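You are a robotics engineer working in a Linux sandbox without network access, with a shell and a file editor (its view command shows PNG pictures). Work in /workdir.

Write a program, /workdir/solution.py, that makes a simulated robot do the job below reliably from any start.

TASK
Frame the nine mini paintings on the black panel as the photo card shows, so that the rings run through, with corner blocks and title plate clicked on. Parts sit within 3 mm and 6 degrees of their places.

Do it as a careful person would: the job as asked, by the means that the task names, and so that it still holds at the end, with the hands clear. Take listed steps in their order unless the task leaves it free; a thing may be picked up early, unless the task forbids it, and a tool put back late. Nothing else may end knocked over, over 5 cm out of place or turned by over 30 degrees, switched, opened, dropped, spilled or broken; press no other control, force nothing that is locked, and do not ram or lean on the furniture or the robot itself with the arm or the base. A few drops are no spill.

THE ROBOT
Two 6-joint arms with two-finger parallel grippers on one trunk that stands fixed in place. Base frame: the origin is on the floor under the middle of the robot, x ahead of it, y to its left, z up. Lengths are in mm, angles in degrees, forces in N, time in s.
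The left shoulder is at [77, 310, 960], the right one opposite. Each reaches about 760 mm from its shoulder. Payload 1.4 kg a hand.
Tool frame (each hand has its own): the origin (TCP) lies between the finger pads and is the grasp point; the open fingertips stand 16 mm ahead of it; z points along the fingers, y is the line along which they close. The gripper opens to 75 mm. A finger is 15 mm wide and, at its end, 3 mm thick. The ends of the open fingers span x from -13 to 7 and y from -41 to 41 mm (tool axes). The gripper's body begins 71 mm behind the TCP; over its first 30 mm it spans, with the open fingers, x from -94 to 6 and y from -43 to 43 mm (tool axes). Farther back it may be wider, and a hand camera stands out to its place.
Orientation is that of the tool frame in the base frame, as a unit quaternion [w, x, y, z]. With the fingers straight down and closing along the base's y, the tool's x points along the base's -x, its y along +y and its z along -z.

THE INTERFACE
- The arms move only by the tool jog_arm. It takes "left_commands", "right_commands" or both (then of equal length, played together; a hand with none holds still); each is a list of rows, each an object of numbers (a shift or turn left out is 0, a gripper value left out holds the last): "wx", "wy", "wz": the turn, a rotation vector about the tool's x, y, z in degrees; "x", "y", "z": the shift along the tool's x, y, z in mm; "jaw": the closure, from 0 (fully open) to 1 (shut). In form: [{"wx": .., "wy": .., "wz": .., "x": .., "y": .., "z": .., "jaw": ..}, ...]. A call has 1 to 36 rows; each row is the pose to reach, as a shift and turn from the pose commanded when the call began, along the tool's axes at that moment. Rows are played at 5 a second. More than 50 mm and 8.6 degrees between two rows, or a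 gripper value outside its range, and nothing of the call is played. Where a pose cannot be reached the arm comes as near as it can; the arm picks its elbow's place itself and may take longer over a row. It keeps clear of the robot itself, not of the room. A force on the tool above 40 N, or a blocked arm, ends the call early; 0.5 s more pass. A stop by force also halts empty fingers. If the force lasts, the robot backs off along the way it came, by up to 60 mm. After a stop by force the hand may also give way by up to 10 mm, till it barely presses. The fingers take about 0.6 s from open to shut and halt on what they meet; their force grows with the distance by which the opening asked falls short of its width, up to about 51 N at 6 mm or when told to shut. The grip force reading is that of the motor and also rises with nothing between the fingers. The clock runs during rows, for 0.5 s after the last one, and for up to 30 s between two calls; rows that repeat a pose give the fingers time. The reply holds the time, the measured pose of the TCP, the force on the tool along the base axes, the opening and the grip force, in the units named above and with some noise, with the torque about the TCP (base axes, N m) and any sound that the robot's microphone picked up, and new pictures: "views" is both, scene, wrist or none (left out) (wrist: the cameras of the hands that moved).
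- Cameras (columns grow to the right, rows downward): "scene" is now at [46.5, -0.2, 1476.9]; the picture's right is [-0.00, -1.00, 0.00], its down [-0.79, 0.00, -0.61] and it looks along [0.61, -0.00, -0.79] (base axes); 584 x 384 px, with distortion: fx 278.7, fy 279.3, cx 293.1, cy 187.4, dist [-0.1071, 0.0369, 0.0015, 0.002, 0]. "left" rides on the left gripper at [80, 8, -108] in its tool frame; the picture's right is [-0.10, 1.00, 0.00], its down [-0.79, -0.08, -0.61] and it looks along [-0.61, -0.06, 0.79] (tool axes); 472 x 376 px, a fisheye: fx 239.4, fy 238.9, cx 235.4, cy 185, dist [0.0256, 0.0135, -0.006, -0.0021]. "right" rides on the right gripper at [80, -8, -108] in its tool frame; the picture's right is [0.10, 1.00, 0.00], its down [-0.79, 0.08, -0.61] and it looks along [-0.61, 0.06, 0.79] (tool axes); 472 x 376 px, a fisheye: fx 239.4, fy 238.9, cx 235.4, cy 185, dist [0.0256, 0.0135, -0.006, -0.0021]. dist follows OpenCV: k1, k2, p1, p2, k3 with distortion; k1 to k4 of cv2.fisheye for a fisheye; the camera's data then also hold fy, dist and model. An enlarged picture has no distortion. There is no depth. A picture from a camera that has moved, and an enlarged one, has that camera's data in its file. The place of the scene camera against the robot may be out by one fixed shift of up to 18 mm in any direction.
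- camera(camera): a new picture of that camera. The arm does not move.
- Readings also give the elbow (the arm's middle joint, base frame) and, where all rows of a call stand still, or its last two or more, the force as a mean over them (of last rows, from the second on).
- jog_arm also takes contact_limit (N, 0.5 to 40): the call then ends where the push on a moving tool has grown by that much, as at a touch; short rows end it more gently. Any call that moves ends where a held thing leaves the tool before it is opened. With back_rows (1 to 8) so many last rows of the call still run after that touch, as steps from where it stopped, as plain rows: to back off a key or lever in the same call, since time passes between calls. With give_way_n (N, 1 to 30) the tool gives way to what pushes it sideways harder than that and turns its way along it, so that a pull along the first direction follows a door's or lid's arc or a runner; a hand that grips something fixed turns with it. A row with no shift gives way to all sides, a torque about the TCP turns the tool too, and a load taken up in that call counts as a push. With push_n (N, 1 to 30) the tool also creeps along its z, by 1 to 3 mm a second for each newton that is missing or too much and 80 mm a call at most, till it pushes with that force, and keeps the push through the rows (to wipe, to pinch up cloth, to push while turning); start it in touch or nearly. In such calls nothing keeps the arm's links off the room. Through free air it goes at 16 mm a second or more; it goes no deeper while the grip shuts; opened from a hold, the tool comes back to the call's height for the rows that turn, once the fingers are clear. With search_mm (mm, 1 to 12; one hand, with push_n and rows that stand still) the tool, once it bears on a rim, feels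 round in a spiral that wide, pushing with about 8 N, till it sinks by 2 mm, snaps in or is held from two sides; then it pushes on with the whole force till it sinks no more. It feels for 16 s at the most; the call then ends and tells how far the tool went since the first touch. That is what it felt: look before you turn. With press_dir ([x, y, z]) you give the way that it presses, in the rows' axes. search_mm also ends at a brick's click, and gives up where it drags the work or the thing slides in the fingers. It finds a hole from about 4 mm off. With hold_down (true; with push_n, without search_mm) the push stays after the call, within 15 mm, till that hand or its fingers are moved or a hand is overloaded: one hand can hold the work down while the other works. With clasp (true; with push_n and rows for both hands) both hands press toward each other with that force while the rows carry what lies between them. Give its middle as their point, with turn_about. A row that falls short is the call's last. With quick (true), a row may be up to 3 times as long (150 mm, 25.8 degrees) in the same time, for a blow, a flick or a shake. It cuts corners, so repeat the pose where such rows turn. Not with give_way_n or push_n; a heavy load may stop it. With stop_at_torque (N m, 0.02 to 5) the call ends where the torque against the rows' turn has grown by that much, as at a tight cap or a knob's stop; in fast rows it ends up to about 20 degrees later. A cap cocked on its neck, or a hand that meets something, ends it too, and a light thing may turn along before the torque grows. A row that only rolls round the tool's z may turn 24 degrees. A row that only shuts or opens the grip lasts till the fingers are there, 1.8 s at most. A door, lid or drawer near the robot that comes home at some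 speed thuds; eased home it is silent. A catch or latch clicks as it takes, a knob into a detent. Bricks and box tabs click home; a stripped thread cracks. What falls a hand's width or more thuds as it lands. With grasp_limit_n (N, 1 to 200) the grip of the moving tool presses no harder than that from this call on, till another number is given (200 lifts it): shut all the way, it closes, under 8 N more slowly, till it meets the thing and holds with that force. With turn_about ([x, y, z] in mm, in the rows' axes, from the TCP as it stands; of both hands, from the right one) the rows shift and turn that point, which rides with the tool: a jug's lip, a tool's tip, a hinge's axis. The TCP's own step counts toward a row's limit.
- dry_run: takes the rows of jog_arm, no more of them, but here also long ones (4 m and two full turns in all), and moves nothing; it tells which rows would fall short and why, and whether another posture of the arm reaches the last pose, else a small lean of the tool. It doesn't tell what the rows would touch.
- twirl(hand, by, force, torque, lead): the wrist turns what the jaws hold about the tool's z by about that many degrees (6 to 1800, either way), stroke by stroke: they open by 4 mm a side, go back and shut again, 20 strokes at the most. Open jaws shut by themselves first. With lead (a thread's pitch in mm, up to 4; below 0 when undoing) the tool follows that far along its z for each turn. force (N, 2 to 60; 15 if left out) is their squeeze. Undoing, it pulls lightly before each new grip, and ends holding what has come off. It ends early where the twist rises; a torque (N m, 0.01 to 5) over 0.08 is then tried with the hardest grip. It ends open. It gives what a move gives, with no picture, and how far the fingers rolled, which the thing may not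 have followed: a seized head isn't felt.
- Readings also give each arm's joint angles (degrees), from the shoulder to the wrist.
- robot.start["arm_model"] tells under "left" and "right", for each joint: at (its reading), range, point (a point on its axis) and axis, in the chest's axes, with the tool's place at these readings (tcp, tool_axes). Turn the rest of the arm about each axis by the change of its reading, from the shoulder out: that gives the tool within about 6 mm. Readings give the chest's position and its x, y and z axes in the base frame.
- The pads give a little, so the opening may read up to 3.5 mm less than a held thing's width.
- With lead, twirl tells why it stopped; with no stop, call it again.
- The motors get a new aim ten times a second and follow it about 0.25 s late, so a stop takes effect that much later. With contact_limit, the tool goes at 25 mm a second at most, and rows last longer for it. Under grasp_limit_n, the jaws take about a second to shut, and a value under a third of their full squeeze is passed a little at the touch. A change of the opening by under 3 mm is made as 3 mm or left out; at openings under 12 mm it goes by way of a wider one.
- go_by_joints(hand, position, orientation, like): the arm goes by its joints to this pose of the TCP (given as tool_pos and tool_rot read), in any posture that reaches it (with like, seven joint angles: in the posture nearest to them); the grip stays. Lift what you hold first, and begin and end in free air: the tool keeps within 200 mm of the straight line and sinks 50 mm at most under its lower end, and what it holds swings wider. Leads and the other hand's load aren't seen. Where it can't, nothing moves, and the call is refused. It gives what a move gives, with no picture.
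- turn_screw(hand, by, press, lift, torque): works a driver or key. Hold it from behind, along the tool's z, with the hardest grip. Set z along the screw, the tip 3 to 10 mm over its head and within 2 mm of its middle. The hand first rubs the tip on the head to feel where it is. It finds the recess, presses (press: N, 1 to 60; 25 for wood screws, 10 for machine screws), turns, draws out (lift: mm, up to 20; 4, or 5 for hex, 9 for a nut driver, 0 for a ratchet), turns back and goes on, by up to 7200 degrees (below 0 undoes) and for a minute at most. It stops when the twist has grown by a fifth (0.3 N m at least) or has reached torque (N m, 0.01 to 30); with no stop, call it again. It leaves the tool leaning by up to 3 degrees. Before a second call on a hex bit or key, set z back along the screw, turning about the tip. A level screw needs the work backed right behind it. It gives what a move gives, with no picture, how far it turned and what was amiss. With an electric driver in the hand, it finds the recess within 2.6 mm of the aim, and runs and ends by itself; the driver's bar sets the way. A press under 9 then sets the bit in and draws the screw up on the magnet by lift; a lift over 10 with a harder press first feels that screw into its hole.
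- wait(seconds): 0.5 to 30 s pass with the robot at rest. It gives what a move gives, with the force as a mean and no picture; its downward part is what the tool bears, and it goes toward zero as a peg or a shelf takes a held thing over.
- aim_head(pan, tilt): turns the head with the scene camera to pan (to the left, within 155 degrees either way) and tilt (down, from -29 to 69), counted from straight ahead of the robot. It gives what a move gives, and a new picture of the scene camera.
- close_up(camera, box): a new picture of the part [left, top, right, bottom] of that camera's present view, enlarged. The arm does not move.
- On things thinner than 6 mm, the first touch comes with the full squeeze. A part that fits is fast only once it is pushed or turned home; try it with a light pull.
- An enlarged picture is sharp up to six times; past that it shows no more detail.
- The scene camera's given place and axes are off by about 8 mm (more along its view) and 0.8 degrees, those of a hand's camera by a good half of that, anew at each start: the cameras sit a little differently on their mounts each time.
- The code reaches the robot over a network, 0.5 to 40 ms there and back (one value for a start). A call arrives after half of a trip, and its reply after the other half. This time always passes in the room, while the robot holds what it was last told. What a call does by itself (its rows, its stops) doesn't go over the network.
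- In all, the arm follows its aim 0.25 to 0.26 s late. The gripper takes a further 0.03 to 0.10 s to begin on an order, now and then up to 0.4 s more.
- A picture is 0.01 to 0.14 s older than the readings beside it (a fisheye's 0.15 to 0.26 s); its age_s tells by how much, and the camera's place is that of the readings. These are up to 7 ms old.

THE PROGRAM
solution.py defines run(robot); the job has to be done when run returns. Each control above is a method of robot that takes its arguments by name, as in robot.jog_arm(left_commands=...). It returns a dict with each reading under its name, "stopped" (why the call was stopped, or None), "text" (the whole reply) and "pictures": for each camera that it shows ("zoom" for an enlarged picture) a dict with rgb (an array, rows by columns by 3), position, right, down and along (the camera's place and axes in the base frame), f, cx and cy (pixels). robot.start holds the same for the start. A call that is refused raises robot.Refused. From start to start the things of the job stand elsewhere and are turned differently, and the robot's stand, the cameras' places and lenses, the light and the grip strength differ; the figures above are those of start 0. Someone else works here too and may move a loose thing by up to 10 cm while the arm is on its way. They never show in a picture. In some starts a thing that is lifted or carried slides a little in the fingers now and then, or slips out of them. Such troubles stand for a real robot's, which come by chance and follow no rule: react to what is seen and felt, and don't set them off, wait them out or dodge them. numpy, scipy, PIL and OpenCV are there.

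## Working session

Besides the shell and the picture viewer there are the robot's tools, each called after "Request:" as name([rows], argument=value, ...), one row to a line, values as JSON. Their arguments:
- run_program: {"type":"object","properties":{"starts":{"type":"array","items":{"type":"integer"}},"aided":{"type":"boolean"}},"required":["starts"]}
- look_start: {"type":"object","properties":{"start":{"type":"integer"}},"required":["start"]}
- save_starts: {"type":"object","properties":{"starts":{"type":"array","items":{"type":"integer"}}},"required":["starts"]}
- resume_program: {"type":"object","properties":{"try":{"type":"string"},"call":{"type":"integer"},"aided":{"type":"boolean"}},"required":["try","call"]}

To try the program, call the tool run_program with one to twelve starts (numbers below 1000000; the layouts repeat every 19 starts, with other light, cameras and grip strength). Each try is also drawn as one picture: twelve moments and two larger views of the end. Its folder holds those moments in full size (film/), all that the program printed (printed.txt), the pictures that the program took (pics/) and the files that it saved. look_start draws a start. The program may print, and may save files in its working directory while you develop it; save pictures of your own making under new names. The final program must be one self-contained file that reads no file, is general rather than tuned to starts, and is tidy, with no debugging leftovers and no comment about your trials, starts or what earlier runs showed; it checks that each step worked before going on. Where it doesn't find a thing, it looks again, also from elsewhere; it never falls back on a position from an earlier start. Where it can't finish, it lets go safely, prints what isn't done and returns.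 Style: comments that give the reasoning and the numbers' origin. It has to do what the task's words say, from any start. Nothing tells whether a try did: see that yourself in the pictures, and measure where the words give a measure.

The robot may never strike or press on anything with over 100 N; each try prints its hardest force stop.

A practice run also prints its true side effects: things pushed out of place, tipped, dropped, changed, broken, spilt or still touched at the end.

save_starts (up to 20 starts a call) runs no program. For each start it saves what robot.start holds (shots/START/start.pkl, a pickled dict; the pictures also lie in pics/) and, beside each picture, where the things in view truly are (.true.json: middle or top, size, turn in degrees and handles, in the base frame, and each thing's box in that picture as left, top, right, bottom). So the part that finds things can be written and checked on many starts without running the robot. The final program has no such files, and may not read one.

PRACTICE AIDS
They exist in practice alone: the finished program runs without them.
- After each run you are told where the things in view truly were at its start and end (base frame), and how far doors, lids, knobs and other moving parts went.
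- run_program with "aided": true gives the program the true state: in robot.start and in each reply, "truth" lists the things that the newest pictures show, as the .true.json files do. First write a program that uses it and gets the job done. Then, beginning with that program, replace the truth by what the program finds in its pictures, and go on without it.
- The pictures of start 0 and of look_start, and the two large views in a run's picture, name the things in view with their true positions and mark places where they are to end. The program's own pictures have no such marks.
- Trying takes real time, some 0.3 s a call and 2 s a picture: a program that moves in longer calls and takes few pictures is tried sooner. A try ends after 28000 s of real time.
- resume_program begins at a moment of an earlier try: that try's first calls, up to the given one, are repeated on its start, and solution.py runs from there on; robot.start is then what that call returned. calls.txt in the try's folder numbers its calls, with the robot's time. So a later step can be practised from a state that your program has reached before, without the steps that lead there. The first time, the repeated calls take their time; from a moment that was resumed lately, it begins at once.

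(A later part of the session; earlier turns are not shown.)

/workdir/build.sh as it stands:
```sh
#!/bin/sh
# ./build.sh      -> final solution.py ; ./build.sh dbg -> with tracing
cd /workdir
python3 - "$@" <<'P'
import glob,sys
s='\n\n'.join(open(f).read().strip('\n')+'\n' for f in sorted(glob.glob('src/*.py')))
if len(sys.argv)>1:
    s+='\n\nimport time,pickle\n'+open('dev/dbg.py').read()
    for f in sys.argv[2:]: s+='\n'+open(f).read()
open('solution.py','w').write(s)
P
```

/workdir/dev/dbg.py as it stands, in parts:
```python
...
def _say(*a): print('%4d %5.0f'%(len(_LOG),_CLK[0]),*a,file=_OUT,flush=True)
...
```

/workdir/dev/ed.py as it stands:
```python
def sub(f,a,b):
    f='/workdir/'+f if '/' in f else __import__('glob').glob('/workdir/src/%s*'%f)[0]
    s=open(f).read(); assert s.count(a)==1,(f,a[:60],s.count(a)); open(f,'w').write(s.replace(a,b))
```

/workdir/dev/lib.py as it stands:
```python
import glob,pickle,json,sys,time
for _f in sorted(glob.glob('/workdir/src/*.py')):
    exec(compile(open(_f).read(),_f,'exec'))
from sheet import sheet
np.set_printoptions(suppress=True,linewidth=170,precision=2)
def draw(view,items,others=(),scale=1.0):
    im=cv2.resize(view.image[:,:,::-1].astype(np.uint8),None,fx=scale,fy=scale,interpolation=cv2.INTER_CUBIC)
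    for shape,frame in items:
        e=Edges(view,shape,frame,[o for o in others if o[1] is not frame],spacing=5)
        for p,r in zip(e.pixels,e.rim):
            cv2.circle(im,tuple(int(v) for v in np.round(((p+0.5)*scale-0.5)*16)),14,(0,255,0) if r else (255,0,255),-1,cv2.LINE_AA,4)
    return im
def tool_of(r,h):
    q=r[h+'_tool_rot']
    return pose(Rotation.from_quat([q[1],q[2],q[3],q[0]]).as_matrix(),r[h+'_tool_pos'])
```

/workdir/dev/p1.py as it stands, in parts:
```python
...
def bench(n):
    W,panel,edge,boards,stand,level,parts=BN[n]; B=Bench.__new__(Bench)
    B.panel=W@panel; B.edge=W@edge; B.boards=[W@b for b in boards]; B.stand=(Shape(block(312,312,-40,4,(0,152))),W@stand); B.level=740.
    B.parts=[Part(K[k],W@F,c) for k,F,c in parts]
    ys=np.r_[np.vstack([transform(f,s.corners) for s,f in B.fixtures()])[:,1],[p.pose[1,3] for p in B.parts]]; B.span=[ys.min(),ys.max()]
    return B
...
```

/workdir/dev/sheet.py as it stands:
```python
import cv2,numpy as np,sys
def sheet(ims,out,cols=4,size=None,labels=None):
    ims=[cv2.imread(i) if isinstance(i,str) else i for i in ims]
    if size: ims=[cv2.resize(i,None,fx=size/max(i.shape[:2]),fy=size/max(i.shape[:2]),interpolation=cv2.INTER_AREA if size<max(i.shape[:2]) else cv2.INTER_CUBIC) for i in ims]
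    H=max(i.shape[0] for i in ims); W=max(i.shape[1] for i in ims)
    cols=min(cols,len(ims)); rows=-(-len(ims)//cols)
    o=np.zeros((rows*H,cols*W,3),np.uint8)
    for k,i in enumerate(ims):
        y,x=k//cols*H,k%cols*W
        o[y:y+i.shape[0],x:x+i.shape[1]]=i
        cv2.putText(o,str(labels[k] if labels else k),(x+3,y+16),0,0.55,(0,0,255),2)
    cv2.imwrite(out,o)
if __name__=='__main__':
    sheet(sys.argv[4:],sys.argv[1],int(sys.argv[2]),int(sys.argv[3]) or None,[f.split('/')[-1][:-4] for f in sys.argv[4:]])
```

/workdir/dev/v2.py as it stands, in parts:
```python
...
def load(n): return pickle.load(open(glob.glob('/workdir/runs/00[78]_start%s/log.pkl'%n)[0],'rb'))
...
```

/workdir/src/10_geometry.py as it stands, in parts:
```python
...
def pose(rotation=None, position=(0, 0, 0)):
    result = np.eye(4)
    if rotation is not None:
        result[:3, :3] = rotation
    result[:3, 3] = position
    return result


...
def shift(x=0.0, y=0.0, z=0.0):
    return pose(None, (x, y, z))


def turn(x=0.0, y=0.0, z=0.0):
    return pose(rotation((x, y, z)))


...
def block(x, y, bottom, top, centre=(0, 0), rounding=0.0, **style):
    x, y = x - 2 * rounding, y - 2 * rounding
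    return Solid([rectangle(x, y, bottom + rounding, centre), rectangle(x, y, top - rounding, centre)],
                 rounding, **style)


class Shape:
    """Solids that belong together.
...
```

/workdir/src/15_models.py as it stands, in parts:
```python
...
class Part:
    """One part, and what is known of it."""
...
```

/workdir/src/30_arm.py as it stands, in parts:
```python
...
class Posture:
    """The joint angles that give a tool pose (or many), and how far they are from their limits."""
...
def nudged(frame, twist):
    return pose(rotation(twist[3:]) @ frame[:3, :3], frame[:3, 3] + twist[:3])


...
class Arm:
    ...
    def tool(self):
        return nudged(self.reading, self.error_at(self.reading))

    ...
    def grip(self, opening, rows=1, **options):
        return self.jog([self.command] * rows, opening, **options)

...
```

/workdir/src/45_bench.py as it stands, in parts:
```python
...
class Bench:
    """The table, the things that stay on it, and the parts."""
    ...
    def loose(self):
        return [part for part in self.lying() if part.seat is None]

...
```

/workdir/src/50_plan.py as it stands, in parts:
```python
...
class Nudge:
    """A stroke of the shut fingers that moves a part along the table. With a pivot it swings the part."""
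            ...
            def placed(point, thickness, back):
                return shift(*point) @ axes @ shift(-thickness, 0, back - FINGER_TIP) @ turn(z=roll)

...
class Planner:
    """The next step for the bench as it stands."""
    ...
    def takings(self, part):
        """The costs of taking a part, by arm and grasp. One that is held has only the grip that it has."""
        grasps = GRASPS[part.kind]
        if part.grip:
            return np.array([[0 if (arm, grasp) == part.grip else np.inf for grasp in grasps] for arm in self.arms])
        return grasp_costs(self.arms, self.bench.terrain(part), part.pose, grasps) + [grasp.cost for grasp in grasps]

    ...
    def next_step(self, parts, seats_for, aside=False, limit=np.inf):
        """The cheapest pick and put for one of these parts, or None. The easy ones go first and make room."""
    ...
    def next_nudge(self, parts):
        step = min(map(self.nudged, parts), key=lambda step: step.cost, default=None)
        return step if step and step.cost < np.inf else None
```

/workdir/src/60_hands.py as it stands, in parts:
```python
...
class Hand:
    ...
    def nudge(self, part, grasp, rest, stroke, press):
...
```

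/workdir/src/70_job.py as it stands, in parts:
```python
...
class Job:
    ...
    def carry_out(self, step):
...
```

View /workdir/view/n.jpg

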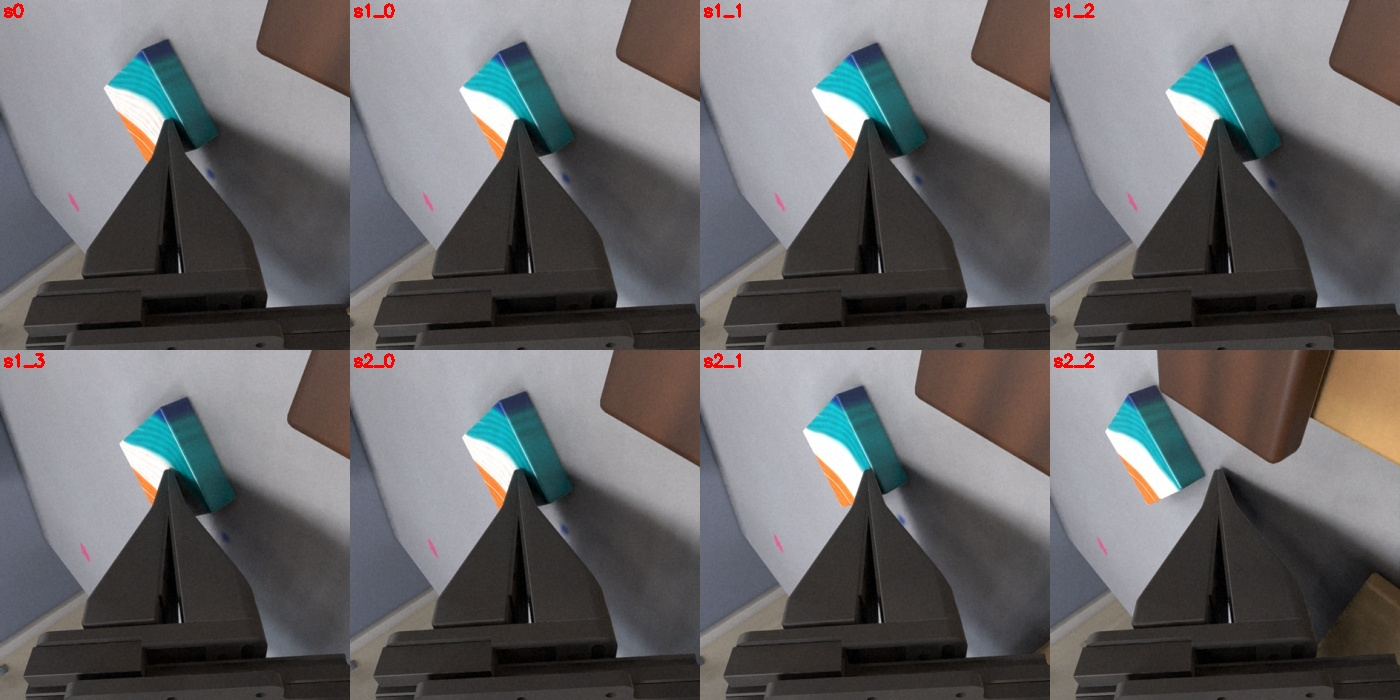

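```bash
cd /workdir/dev && ls; cat replay2.py; cat ed.py; cat fin.py
```

```text
__pycache__
a1.py
a2.py
a3.py
a4.py
a5.py
a6.py
a7.py
b1.py
b2.py
b3.py
base.py
benches.pkl
c1.py
c2.py
c3.py
c4.py
c5.py
d1.py
d2.py
d3.py
d4.py
d5.py
d6.py
d7.py
d8.py
dbg.py
dims.py
e1.py
e2.py
e3.py
ed.py
exp.py
f1.py
f2.py
faces.pkl
fin.py
g1.py
g2.py
g3.py
g4.py
h1.py
h2.py
h3.py
h4.py
h5.py
holds.pkl
i1.py
i2.py
i3.py
i4.py
junk_a.pkl
junk_b.pkl
k1.py
k2.py
k3.py
k4.py
k5.py
k6.py
k7.py
k8.py
k9.py
l1.py
lib.py
m1.py
m2.pkl
m2.py
m3.py
m4.py
m5.py
m6.py
m7.py
m8.py
m9.py
p1.py
p2.py
p3.py
plates.pkl
plates2.pkl
r1.py
r2.py
replay.py
replay2.py
s1.py
s2.py
sheet.py
src_bak_017
src_bak_018
st.py
states
sv.py
t1.py
t2.py
t3.py
t4.py
t5.py
tr.sh
ts.sh
v1.py
v2.py
v3.py
x1.py
x2.py
x3.py
x_deaf.py
"""replay2.py RUN: plays a run's replies to the present solution.py until the calls differ; catches crashes early"""
import sys,os,pickle,json,glob,cv2,numpy as np,tempfile
run=sys.argv[1]; D='/workdir/runs/'+run
L=pickle.load(open(D+'/log.pkl','rb'))['log']
N=sorted((os.path.basename(f)[:-5] for f in glob.glob(D+'/pics/*.json') if 'true' not in f),key=lambda s:int(s.split('_')[0]))
def pic(n):
    p=json.load(open(D+'/pics/%s.json'%n)); p['rgb']=np.ascontiguousarray(cv2.imread(D+'/pics/%s.png'%n)[:,:,::-1]); return p
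n=int(run.split('start')[1])
class Stop(BaseException): pass
class Fake:
    class Refused(Exception): pass
    def __init__(s):
        s.start=pickle.load(open('/workdir/shots/%d/start.pkl'%n,'rb')); s.i=0; s.p=3
    def __getattr__(s,name):
        def f(**k):
            if s.i>=len(L) or L[s.i]['name']!=name: print(run,'diverged',s.i,len(L)); raise Stop
            r=dict(L[s.i]['reply']); s.i+=1
            if name in('aim_head','camera','close_up'):
                r['pictures']={'zoom' if name=='close_up' else 'scene':pic(N[s.p])}; s.p+=1
            return r
        return f
os.makedirs('/tmp/rp_'+run,exist_ok=True); os.chdir('/tmp/rp_'+run)
G={}; exec(open('/workdir/solution.py').read(),G); R=Fake()
try: G['run'](R)
except Stop: pass
def sub(f,a,b):
    f='/workdir/'+f if '/' in f else __import__('glob').glob('/workdir/src/%s*'%f)[0]
    s=open(f).read(); assert s.count(a)==1,(f,a[:60],s.count(a)); open(f,'w').write(s.replace(a,b))
"""fin.py RUNPREFIX: last head survey of each run, cropped to card + panel"""
from lib import *
import os
def pic(run,name):
    p=json.load(open('../runs/%s/pics/%s.json'%(run,name))); p['rgb']=cv2.imread('../runs/%s/pics/%s.png'%(run,name))[:,:,::-1]; return p
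def names(run): return sorted((os.path.basename(f)[:-5] for f in glob.glob('../runs/%s/pics/*.json'%run) if 'true' not in f),key=lambda s:int(s.split('_')[0]))
def surveys(run):
    N=names(run); out=[]; cur=[]
    for n in N:
        p=json.load(open('../runs/%s/pics/%s.json'%(run,n)))
        if 'zoom' in n and p['position'][2]>1400 and 700<p['f']<900:
            cur.append(n)
            if len(cur)==6: out.append(cur); cur=[]
        else: cur=[]
    return out
if __name__=='__main__':
    ims=[];lab=[]
    for d in sorted(sum([glob.glob('../runs/%s*'%a) for a in sys.argv[1:]],[])):
        run=os.path.basename(d); S=surveys(run)
        if not S: continue
        S=[s for s in S if abs(pic(run,s[0])['along'][1])<0.1]
        p=stitched([pic(run,n) for n in S[-1]]); v=View(p,given_pose(p))
        sv=Survey(v,table_grid(750,8)[25:85,45:170]); g=cv2.blur(np.float32(sv.evidence[PAINTING]),(150,120)); g[:int(g.shape[0]*.45)]=0; g[:,:450]=0; g[:,1200:]=0
        y,x=np.unravel_index(g.argmax(),g.shape); x=int(np.clip(x,200,g.shape[1]-200))
        im=p['rgb'][:,:,::-1]; ims.append(np.ascontiguousarray(im[0:min(im.shape[0],600),x-190:x+190])); lab.append(run[4:]+' '+open(d+'/printed.txt').read().strip().split('\n')[-1][:14])
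    sheet(ims,'../view/fin.jpg',4,None,lab)
```

```bash
cd /workdir && cat src/20_vision.py src/40_card.py
```

```text
# ----------------------------------------------------------------------------
# Pictures, and fitting a shape's edges to them.
# ----------------------------------------------------------------------------

def given_pose(picture):
    """The camera pose that comes with a picture."""
    u, _, vt = np.linalg.svd(np.array([picture['right'], picture['down'], picture['along']]).T)
    return pose(u @ vt, picture['position'])


def sample(image, pixels):
    flat = pixels.reshape(-1, 2).astype(np.float32)
    rows = -(-len(flat) // 1024)
    padded = np.zeros((rows * 1024, 2), np.float32)
    padded[:len(flat)] = flat
    values = cv2.remap(image, padded.reshape(rows, 1024, 2), None, cv2.INTER_LINEAR,
                       borderMode=cv2.BORDER_REPLICATE)
    return values.reshape(rows * 1024, -1)[:len(flat)].reshape(*pixels.shape[:-1], -1)


class View:
    """A picture, its lens, the camera's pose, and the robot's own parts in it."""

    def __init__(self, picture, camera, screens=()):
        self.image = picture['rgb'].astype(np.float32)
        self.height, self.width = self.image.shape[:2]
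        self.f = picture['f']
        self.focal = np.array([picture['f'], picture.get('fy', picture['f'])])
        self.centre = np.array([picture['cx'], picture['cy']])
        self.lens, self.dist = picture.get('model'), picture.get('dist')
        self.camera = camera
        self.screens = list(screens)  # (shape, pose in the camera's frame, margin)
        self.slopes = {}
        self.heed = np.ones((self.height, self.width), np.float32)

    def project(self, points):
        local = transform(inverse(self.camera), points)
        flat = local[..., :2] / np.maximum(local[..., 2:], 1e-3)
        square = np.minimum((flat ** 2).sum(axis=-1, keepdims=True), 1e6)
        if self.lens == 'fisheye':
            radius = np.sqrt(square) + 1e-9
            angle = np.minimum(np.arctan(radius), 1.35)
            flat = flat / radius * angle * np.polyval([*self.dist[3::-1], 1], angle ** 2)
        elif self.lens:
            flat = flat * (1 + self.dist[0] * square + self.dist[1] * square ** 2)
        return flat * self.focal + self.centre

    def rays(self, pixels):
        """Lines of sight through pixels of a picture without distortion."""
        flat = (np.asarray(pixels, float) - self.centre) / self.focal
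        return np.concatenate([flat, np.ones_like(flat[..., :1])], axis=-1) @ self.camera[:3, :3].T

    def on_level(self, pixels, z):
        rays, eye = self.rays(pixels), self.camera[:3, 3]
        return eye + rays * (z - eye[2]) / np.minimum(rays[..., 2:], -1e-3)

    def inside(self, pixels, border=3):
        result = ((pixels >= border) & (pixels <= (self.width - 1 - border, self.height - 1 - border))).all(axis=-1)
        if self.lens == 'fisheye':  # its corners are dark beyond about one radian
            result &= np.linalg.norm((pixels - self.centre) / self.focal, axis=-1) < 1.0
        return result

    def hidden(self, points, others=()):
        """Which points lie behind the robot's parts or the (shape, pose) pairs in `others`."""
        eye = self.camera[:3, 3]
        screens = [(s, self.camera @ p, m) for s, p, m in self.screens] + [(s, p, 0.0) for s, p in others]
        result = np.zeros(len(points), bool)
        if len(points):
            # Stopping short keeps a point from being hidden by what it rests on.
            short = points + 1.5 * unit(eye - points)
            for shape, frame, margin in screens:
                back = inverse(frame)
                result |= shape.hides(transform(back, eye), transform(back, short), margin)
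        return result

    def outline(self, shape, frame):
        """The pixels that a shape covers."""
        mask = np.zeros((self.height, self.width), np.uint8)
        for solid in shape.solids:
            corners = np.clip(self.project(transform(frame, solid.hull())), -3000, 3000)
            cv2.fillConvexPoly(mask, cv2.convexHull(np.round(corners * 8).astype(np.int32)), 1, shift=3)
        return mask > 0

    def explain(self, things):
        """Marks the edges of known things. They count little toward anything else."""
        self.heed[:] = 1
        for shape, frame in things:
            edges = Edges(self, shape, frame, [thing for thing in things if thing[1] is not frame], spacing=3.0)
            for (x, y) in np.round(edges.pixels).astype(int):
                self.heed[y - 1:y + 2, x - 1:x + 2] = 0.15

    def flat(self, frame, width, height, step):
        """The colours of a rectangle about a frame's origin, with its y upward."""
        x, y = (np.arange(step / 2 - side / 2, side / 2, step) for side in (width, height))
        points = transform(frame, np.dstack([*np.meshgrid(x, -y), np.zeros((len(y), len(x)))]))
        pixels = self.project(points)
        blur = np.clip(0.4 * length(pixels[0, 1] - pixels[0, 0]), 0.3, 10)
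        return sample(cv2.GaussianBlur(self.image, (0, 0), blur), pixels)

    def slope(self, blur):
        """Colour gradients, scaled so that a step of one grey level gives one."""
        if blur not in self.slopes:
            smooth = cv2.GaussianBlur(self.image, (0, 0), blur)
            scale = math.sqrt(2 * np.pi * (blur ** 2 + 1)) / 8
            self.slopes[blur] = [cv2.Sobel(smooth, -1, dx, 1 - dx, scale=scale) for dx in (1, 0)]
        return self.slopes[blur]


class Edges:
    """The points on a shape's edges that one view should show."""

    def __init__(self, view, shape, frame, others, spacing=6.0, border=3):
        eye = transform(inverse(frame), view.camera[:3, 3])
        points, along, weights, rim, out = shape.edges_seen(eye, spacing / view.f)
        world = transform(frame, points)
        keep = view.inside(view.project(world), border)
        keep &= (world - view.camera[:3, 3]) @ view.camera[:3, 2] > 10
        keep[keep] = ~view.hidden(world[keep], others)
        self.view, self.points, self.rim, self.weights = view, world[keep], rim[keep], weights[keep]
        self.yellow, self.pixels = shape.yellow, view.project(self.points)
        self.tangents = unit(view.project(self.points + 0.1 * along[keep] @ frame[:3, :3].T) - self.pixels)
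        self.normals = self.tangents[:, ::-1] * (1, -1)
        outward = view.project(self.points + 0.1 * out[keep] @ frame[:3, :3].T) - self.pixels
        self.normals *= np.sign((self.normals * outward).sum(axis=1, keepdims=True) + 1e-12)

    def across(self, offsets):
        return self.pixels[:, None] + offsets[None, :, None] * self.normals[:, None]

    def colours(self, offsets):
        line = self.across(offsets)
        return sample(self.view.image, np.stack([line + k * self.tangents[:, None] for k in range(-2, 3)])).mean(axis=0)

    def steps(self, reach):
        """Colour steps across the edges: their offsets in pixels and their clearness, 0 to 1."""
        offsets, colours = np.arange(-reach, reach + 1), self.colours(np.arange(-reach - 2, reach + 3))
        change = np.linalg.norm(colours[:, 2:] - colours[:, :-2], axis=2)
        before, here, after = change[:, :-2], change[:, 1:-1], change[:, 2:]
        peak = (here > before) & (here >= after) & self.view.inside(self.across(offsets), 1)
        fine = 0.5 * (before - after) / np.minimum(before - 2 * here + after, -1e-6)
        # The grain gives steps of about 6 levels. Sharpening puts a weak echo two
        # pixels beside each strong step; it is no edge.
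        echo = here < 0.4 * cv2.dilate(here, np.ones((1, 7), np.uint8))
        clear = here ** 2 / (here ** 2 + 14.0 ** 2)
        if self.yellow:  # hue is blurred over some 3 pixels
            clear *= ramp(tints(self.colours(offsets - 3), self.colours(offsets + 3))[1], 0.05, 0.3)
        return offsets + np.clip(fine, -0.5, 0.5), np.where(peak & ~echo, clear, 0)

    def jacobian(self, pivot):
        """Pixels across each edge for a shift (mm) and a turn about the pivot (degrees)."""
        by_shift = np.column_stack([((self.view.project(self.points + 0.05 * axis) - self.pixels)
                                     * self.normals).sum(axis=1) / 0.05 for axis in np.eye(3)])
        return np.hstack([by_shift, np.radians(np.cross(self.points - pivot, by_shift))])


class Fit:
    """A fitted pose, the share of its edges that was found, and how sure it is."""

    def __init__(self, frame, support=0.0, count=0, covariance=None):
        self.pose, self.support, self.count = frame, support, count
        self.covariance = np.eye(6) * 1e4 if covariance is None else covariance


def refine(shape, frame, view, spread, others=(), reaches=(10, 5, 3, 3), pivot=None, prior=None):
    """Moves a shape until its edges lie on the picture's edges.

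    `spread` holds how far the prior pose may be off: three shifts and three
    turns about the pivot, along the base axes.
    """
    prior = frame if prior is None else prior
    anchor = transform(inverse(prior), prior[:3, 3] if pivot is None else pivot)
    stiffness = np.diag(1 / np.asarray(spread, float) ** 2)
    result = Fit(frame)
    for reach in reaches:
        edges, centre = Edges(view, shape, frame, others), transform(frame, anchor)
        if len(edges.points) < 8:
            return Fit(frame)
        jacobian, (offsets, clear) = edges.jacobian(centre), edges.steps(reach)
        weights = edges.weights * sample(view.heed, edges.pixels)[:, 0]
        # Up to a third of a thing's edges may fall on those of known things by chance.
        whole = max(weights.sum(), 0.7 * edges.weights.sum())
        drift = np.r_[centre - transform(prior, anchor), rotation_vector(frame[:3, :3] @ prior[:3, :3].T)]
        step, rows = np.zeros(6), np.arange(len(weights))
        for width in np.geomspace(reach / 1.5, max(0.8, reach / 5), 7):
            misses = offsets - (jacobian @ step)[:, None]
            votes = clear * np.exp(-0.5 * (misses / width) ** 2)
            best = votes.argmax(axis=1)
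            # Neighbouring points err together, so each counts as 1.5 px of error.
            trust = weights * votes[rows, best] / max(1.5, width) ** 2
            normal = jacobian.T @ (jacobian * trust[:, None]) + stiffness
            step += np.linalg.solve(normal, jacobian.T @ (trust * misses[rows, best]) - stiffness @ (drift + step))
        frame = shift(*step[:3]) @ turn_about(step[3:], centre) @ frame
        found = (clear * np.exp(-0.5 * ((offsets - (jacobian @ step)[:, None]) / 1.2) ** 2)).max(axis=1)
        result = Fit(frame, float(weights @ found / whole), len(weights), np.linalg.inv(normal))
    return result


def edge_scores(view, pixels, normals, weights, blur):
    """Mean clearness of the edges across the normals, for each row of pixels."""
    across, down = (sample(s, pixels) for s in view.slope(blur))
    nx, ny = normals[..., :1], normals[..., 1:]
    right = ((across * nx + down * ny) ** 2).sum(axis=-1)
    wrong = ((across * ny - down * nx) ** 2).sum(axis=-1)
    clear = right / (right + 3 * wrong + 25.0 ** 2) * view.inside(pixels, 1)
    return (clear * sample(view.heed, pixels)[..., 0]) @ weights / weights.sum()


def moved_scores(view, shape, frame, moves, others=(), blur=1.2):
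    """How well a shape lies on edges after each of these shifts."""
    edges = Edges(view, shape, frame, others, spacing=4.0)
    if len(edges.points) < 8:
        return np.zeros(len(moves))
    some = slice(None, None, 1 + len(edges.points) // 90)
    return edge_scores(view, view.project(edges.points[some] + moves[:, None]), edges.normals[some], edges.weights[some], blur)


def slide_guesses(shape, frame, view, others, angle, count=3, rolls=(0,), scales=(1,)):
    """Poses that lay the shape on edges when it is slid over the picture by up to `angle`."""
    edges = Edges(view, shape, frame, others, spacing=9.0, border=0)
    if len(edges.points) < 8:
        return [frame]
    some = slice(None, None, 1 + len(edges.points) // 160)
    points, normals, weights = edges.points[some], edges.normals[some], edges.weights[some]
    eye, middle = view.camera[:3, 3], points.mean(axis=0)
    ray = unit(middle - eye)
    first = unit(np.cross(ray, view.camera[:3, 1]))
    second = np.cross(ray, first)
    stride = max(angle / 10, math.degrees(2.5 / view.f))
    blur = round(min(5.0, max(1.5, 0.6 * math.radians(stride) * view.f)))
    ticks = np.arange(-math.ceil(angle / stride), math.ceil(angle / stride) + 1) * stride
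    grid = np.array([(a, b) for a in ticks for b in ticks if math.hypot(a, b) <= angle + stride / 2])
    swings = Rotation.from_rotvec(np.radians(grid @ [first, second])).as_matrix()
    found = []
    for roll, scale in itertools.product(rolls, scales):
        change = shift(*(middle - eye) * (scale - 1)) @ turn_about(ray * roll, eye)
        moved = np.einsum('nij,pj->npi', swings, transform(change, points) - eye) + eye
        scores = edge_scores(view, view.project(moved), normals, weights, blur)
        found += [(scores[i], grid[i], pose(swings[i], eye - swings[i] @ eye) @ change)
                  for i in np.argsort(-scores)[:25]]
    chosen = []
    for _, place, change in sorted(found, key=lambda item: -item[0]):
        if len(chosen) < count and all(length(place - other) > 1.5 * stride for other, _ in chosen):
            chosen.append((place, change))
    return [change @ frame for _, change in chosen]


# ----------------------------------------------------------------------------
# Colours, and the photo card.
# ----------------------------------------------------------------------------

def tints(colours, grey):
    """Redness, yellowness and lightness against a grey, as logarithms, so that shade tells little."""
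    red, green, blue = np.moveaxis(np.log((np.maximum(colours, 0) + 10) / (np.asarray(grey) + 10)), -1, 0)
    return red - green, green - blue, (red + green + blue) / 3


def ramp(values, low, high):
    return np.clip((values - low) / (high - low), 0, 1)


def standardised(values):
    return unit((values - values.mean()).ravel())


class Card:
    """The photo card: a drawing of the finished panel, in the panel's own proportions."""

    DRAWING = np.array([[-128.0, 128, 0], [128, 128, 0], [128, -160, 0], [-128, -160, 0]])
    FOOT = np.array([0, -176.0, 0])  # the white margin below the drawing is 16 wide

    def __init__(self, view, frame):
        # `frame` lays the drawing at full size on the lines of sight through it.
        self.frame, self.eye = frame, view.camera[:3, 3]
        self.cells = [self.rings(view, frame @ shift(*seat[:2, 3])) for seat in PAINTING.seats]
        self.title = self.script(view, frame @ PLATE.seats[0], 66, 12)

    @classmethod
    def find(cls, view):
        """The dark quadrilateral that has nine coloured cells with black between them, or None."""
        grey = np.log(cv2.GaussianBlur(view.image, (0, 0), 0.7).mean(axis=2) + 10)
        lens = np.array([[view.f, 0, view.centre[0]], [0, view.f, view.centre[1]], [0, 0, 1]])
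        ticks = np.abs((np.arange(-94, 96, 4) + PITCH / 2) % PITCH - PITCH / 2) < 25
        pattern = standardised(np.outer(ticks, ticks).astype(float))
        best, found = 0.6, None
        for level in np.linspace(*np.percentile(grey, (1, 80)), 14):
            for contour in cv2.findContours(np.uint8(grey < level), cv2.RETR_LIST, cv2.CHAIN_APPROX_SIMPLE)[0]:
                corners = cv2.approxPolyDP(cv2.convexHull(contour), 4, True)[:, 0].astype(float)
                if len(corners) != 4 or cv2.contourArea(contour) < (0.12 * view.f) ** 2:
                    continue
                corners = corners[np.argsort(np.arctan2(*(corners - corners.mean(axis=0)).T[::-1]))]
                _, vector, place = cv2.solvePnP(cls.DRAWING, corners, lens, None, flags=cv2.SOLVEPNP_SQPNP)
                frame = view.camera @ pose(cv2.Rodrigues(vector)[0], place[:, 0])
                likeness = pattern @ standardised(np.log(view.flat(frame, 192, 192, 4).max(axis=2) + 10))
                if likeness > best:
                    best, found = likeness, frame
        return None if found is None else cls(view, found)

    def obstacle(self, level):
        """The card and the room behind it, where its stand is. Its foot is on the table."""
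        foot = transform(self.frame, self.FOOT)
        scale = (self.eye[2] - level) / (self.eye[2] - foot[2])
        size = 320 * scale
        frame = pose(self.frame[:3, :3], self.eye + scale * (foot - self.eye))
        return Shape(block(size + 8, size + 8, -40, 4, (0, size / 2))), frame

    @staticmethod
    def rings(view, frame):
        """The borders between a face's colours. Glare adds white, which goes with the channels' mean."""
        colours = view.flat(frame, 44, 44, 2)
        colours -= colours.mean(axis=2, keepdims=True)
        return cv2.GaussianBlur(colours, (0, 0), 0.7) - cv2.GaussianBlur(colours, (0, 0), 3)

    def likeness(self, view, frame):
        """How like a painting's face is to each cell, for each quarter turn of its frame.

        It is over 0.7 for the right one and at least 0.08 less for all others.
        """
        face = self.rings(view, frame @ shift(z=PAINTING.size[2]))
        return np.array([[standardised(cell) @ standardised(np.rot90(face, -k)) for k in range(4)]
                         for cell in self.cells])

    @staticmethod
    def script(view, frame, width, height):
        """Dark strokes of about a millimetre, without the shade of their ground."""
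        grey = np.float32(np.log(view.flat(frame, width, height, 0.5).mean(axis=2) + 10))
        return cv2.GaussianBlur(grey, (0, 0), 6) - cv2.GaussianBlur(grey, (0, 0), 1)

    def title_match(self, view, frame):
        """How like the plate's title is to the card's: about 0.8 the right way round, else 0.4."""
        face = self.script(view, frame @ shift(z=PLATE.size[2]), 76, 18)
        return max(cv2.matchTemplate(face, cv2.resize(self.title, None, fx=scale, fy=scale), cv2.TM_CCOEFF_NORMED).max()
                   for scale in (0.95, 0.98, 1.01, 1.04, 1.07))
```

```bash
cd /workdir/dev && cat lib.py st.py; ls states; head -40 p3.py; ls -t *.py | head -12
```

```text
import glob,pickle,json,sys,time
for _f in sorted(glob.glob('/workdir/src/*.py')):
    exec(compile(open(_f).read(),_f,'exec'))
from sheet import sheet
np.set_printoptions(suppress=True,linewidth=170,precision=2)
def draw(view,items,others=(),scale=1.0):
    im=cv2.resize(view.image[:,:,::-1].astype(np.uint8),None,fx=scale,fy=scale,interpolation=cv2.INTER_CUBIC)
    for shape,frame in items:
        e=Edges(view,shape,frame,[o for o in others if o[1] is not frame],spacing=5)
        for p,r in zip(e.pixels,e.rim):
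            cv2.circle(im,tuple(int(v) for v in np.round(((p+0.5)*scale-0.5)*16)),14,(0,255,0) if r else (255,0,255),-1,cv2.LINE_AA,4)
    return im
def tool_of(r,h):
    q=r[h+'_tool_rot']
    return pose(Rotation.from_quat([q[1],q[2],q[3],q[0]]).as_matrix(),r[h+'_tool_pos'])
from fin import *
KN={k.name:k for k in KINDS}
_cards={}
def card_of(run):
    if run not in _cards:
        N=names(run)
        for i,n in enumerate(N[:40]):
            if 'zoom' in n and i and 'scene' in N[i-1] and pic(run,n)['f']>900:
                q=pic(run,n); _cards[run]=Card.find(View(q,given_pose(q)))
                if _cards[run]: break
    return _cards.get(run)
def states(run): return pickle.load(open('states/%s.pkl'%run,'rb'))
def view_at(e): return View(dict(rgb=cv2.imdecode(e['image'],1),f=e['f'],cx=e['centre'][0],cy=e['centre'][1]),e['camera'])
def bench_at(run,s,sv=None):
    b=Bench.__new__(Bench); b.card=card_of(run)
    for k in('panel','edge','boards','level','span'): setattr(b,k,s[k])
    b.hints=[]; b.span=list(b.span); b.stand=(Shape(Solid(s['stand'][0])),s['stand'][1]); b.misses=[(KN[k],p) for k,p in s['misses']]; b.parts=[]
    for d in s['parts']:
        p=Part(KN[d['kind']],d['pose'],d['cell']); p.seat,p.home,p.clicked,p.looks=d['seat'],d['home'],d['clicked'],d['looks']; b.parts.append(p)
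    if sv is not None and 'find_sides' in globals(): b.sides=find_sides(sv,b.edge)
    return b
RUNS=sorted(os.path.basename(f)[:-4] for f in glob.glob('states/*.pkl'))
def head_survey(v,level=750): return Survey(v,table_grid(level,8)[25:85,45:170])
def firsts():
    """first head views: (name, view, card)"""
    import sv as _s
    from v2 import load
    for n in range(19,38):
        v=_s.scene(n); L=load(n); p=[e['reply']['pictures']['zoom'] for e in L['log'] if e['tag']=='card'][0]; c=Card.find(View(p,given_pose(p)))
        if c is None:
            p=[e['reply']['pictures']['scene'] for e in L['log'] if e['tag']=='head'][0]
            p=dict(p,rgb=cv2.undistort(p['rgb'],np.array([[p['f'],0,p['cx']],[0,p['f'],p['cy']],[0,0,1]]),np.array(p['dist'])),model=None); c=Card.find(View(p,given_pose(p)))
        yield n,v,c
    for d in sorted(glob.glob('../runs/01[3678]*')):
        run=os.path.basename(d); p=stitched([pic(run,n) for n in surveys(run)[0]]); yield int(run.split('start')[1]),View(p,given_pose(p)),card_of(run)
def first_bench(v,c,find=True):
    sv=head_survey(v); f=find_panel(sv,PANEL,750,45); fix=turn_about(turn_onto(f.pose[:3,2],Z_AXIS),v.camera[:3,3]); v.camera=fix@v.camera
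    c.frame=fix@c.frame; b=Bench(sv,fix@f.pose,c)
    if find: b.find_parts(sv)
    return sv,b
016_start39.pkl
016_start47.pkl
016_start50.pkl
016_start52.pkl
017_start42.pkl
017_start44.pkl
017_start46.pkl
017_start48.pkl
017_start49.pkl
from p1 import *
B=bench(0); B.parts=[]; B.boards=[]; B.stand=(B.stand[0],shift(300)@B.stand[1])
for y in (0,80):
  for x in (400,420,440,460,480,520,560,590):
    B.panel=shift(x,y,751.6)@turn(z=-90); P=Planner(B,arms)
    print(y,x,' | '.join(' '.join('%4.1f'%min(c.min() for c,_,_ in P.seating(k,s)) for s in range(len(k.seats))) for k in (PAINTING,RAIL,CORNER,PLATE)))
x_deaf.py
dbg.py
k9.py
k8.py
k7.py
k6.py
k5.py
k4.py
k3.py
k2.py
k1.py
replay2.py
```

```bash
cd /workdir/dev && cat > nb.py <<'P'
from lib import *
class FR:
    def __init__(s): s.start=pickle.load(open('/workdir/shots/0/start.pkl','rb'))
arms=[Arm(FR(),n) for n in('left','right')]
def bare(panel=(420,-60)):
    b=Bench.__new__(Bench); b.level=740.; b.panel=shift(*panel,751.6)@turn(z=-90); b.edge=shift(280,0,740); b.sides=[-800,800]; b.span=[-650,650]
    b.stand=(Shape(block(200,200,-40,4,(0,100))),shift(900,0,740)@turn(z=-90)@turn(x=70)); b.boards=[]; b.parts=[]; b.misses=[]; b.hints=[]; b.origin=b.handle=None
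    return b
def lean_of(t): return math.degrees(math.acos(-t[2,2]))
P
python3 - <<'P'
import sys; sys.path.insert(0,'.')
from ed import sub
sub('50',"""    reaches 60 mm farther than it can grip. It draws a part by pressing on its far top
    edge, which also keeps it from toppling, or a flat one by pressing on its top. A long
    part is swung by drawing or pushing one of its ends.""","""    reaches 60 mm farther than it can grip. It draws a part by pressing on its far top
    edge, which also keeps it from toppling; on a flat top the fingers' smooth backs
    only slide. A long part is swung by drawing or pushing one of its ends.""")
sub('50',"hooks, tops, pokes = [], [], []","hooks, pokes = [], []")
sub('50',"""                tops.append(placed((*(near + 14 * ahead)[:2], under[:, 2].max()), 2.9, 0))
""","")
sub('50',"""        if part.kind is PAINTING:
            yield Nudge(tops, -ahead, Nudge.PRESS, pivot, 2)
""","")
P
cat > n1.py <<'P'
from nb import *
b=bare()
for x in (730,750,763,775,790,800,815):
  for yaw in (0,45):
    p=Part(PAINTING,shift(x,290,740)@turn(z=yaw),3); b.parts=[p]; t=time.time()
    s=Planner(b,arms).nudged(p)
    if s.arm:
        T=p.pose@s.grasp.frame; print(x,yaw,'cost %.1f lean %.0f room %.1f'%(s.cost,lean_of(T),Posture(s.arm.base,T).room),s.push,'%.1fs'%(time.time()-t))
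    else: print(x,yaw,None)
P
python3 n1.py
```

```text
730 0 cost 5.0 lean 50 room 12.9 (array([-50.,  -0.,  -0.]), 10.0) 0.3s
730 45 cost 5.5 lean 50 room 13.5 (array([-115.91,  -31.06,   -0.  ]), 10.0) 0.3s
750 0 cost 6.2 lean 55 room 11.5 (array([-96.59, -25.88,  -0.  ]), 10.0) 0.3s
750 45 cost 6.9 lean 55 room 9.3 (array([-115.91,  -31.06,   -0.  ]), 10.0) 0.3s
763 0 cost 7.3 lean 60 room 9.7 (array([-106.25,  -28.47,   -0.  ]), 10.0) 0.3s
763 45 cost 8.3 lean 65 room 10.9 (array([-115.91,  -31.06,   -0.  ]), 10.0) 0.3s
775 0 cost 8.9 lean 65 room 7.2 (array([-96.59, -25.88,  -0.  ]), 10.0) 0.3s
775 45 cost 10.5 lean 65 room 5.0 (array([-115.91,  -31.06,   -0.  ]), 10.0) 0.2s
790 0 None
790 45 None
800 0 None
800 45 None
815 0 None
815 45 None
```

```bash
cd /workdir/dev && python3 - <<'P'
from ed import sub
sub('60',"""            start = shift(z=-press) @ arm.command
""","""            arm.failures.append(arm.tool())  # if the part has to be nudged from here again, this way has failed
            start = shift(z=-press) @ arm.command
""")
sub('70',"""    MOST_SEARCHES = 5
""","""    MOST_SEARCHES = 5
    MOST_NUDGES = 16        # a part takes one or two
""")
sub('70',"self.slides = self.searches = 0","self.slides = self.searches = self.nudges = 0")
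sub('70',"""            self.stale = True
            hand.nudge(""","""            self.stale, self.nudges = True, self.nudges + 1
            hand.nudge(""")
sub('70',"""        def clearing(parts):
            return planner.next_step(parts, seats_on_the_way, aside=True) or planner.next_nudge(parts)
""","""        def nudging(parts):
            return planner.next_nudge(parts) if self.nudges < self.MOST_NUDGES else None

        def clearing(parts):
            return planner.next_step(parts, seats_on_the_way, aside=True) or nudging(parts)
""")
sub('70',"step or planner.next_step(wanted, bench.open_seats) or planner.next_nudge(wanted)","step or planner.next_step(wanted, bench.open_seats) or nudging(wanted)")
P
cat > x_nudge.py <<'P'
class Stop_(Exception): pass
_adv0=Job.advance
def _adv(s):
    if not all(h.ready for h in s.hands): return _adv0(s)
    P=Planner(s.bench,s.arms)
    far=[p for p in s.bench.loose() if P.takings(p).min()>12]
    _say('far',[(str(p),p.pose[:3,3]) for p in far])
    st=P.next_nudge(far) if s.nudges<6 else None
    if not st: raise Stop_()
    T=st.part.pose@st.grasp.frame; _say('lean',math.degrees(math.acos(-T[2,2])))
    s.carry_out(st); return True
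Job.advance=_adv
_run2=run
def run(robot):
    try: _run2(robot)
    except Stop_: print('stopped test')
P
cd .. && ./build.sh dbg dev/x_nudge.py
```

```text
(no output)
```

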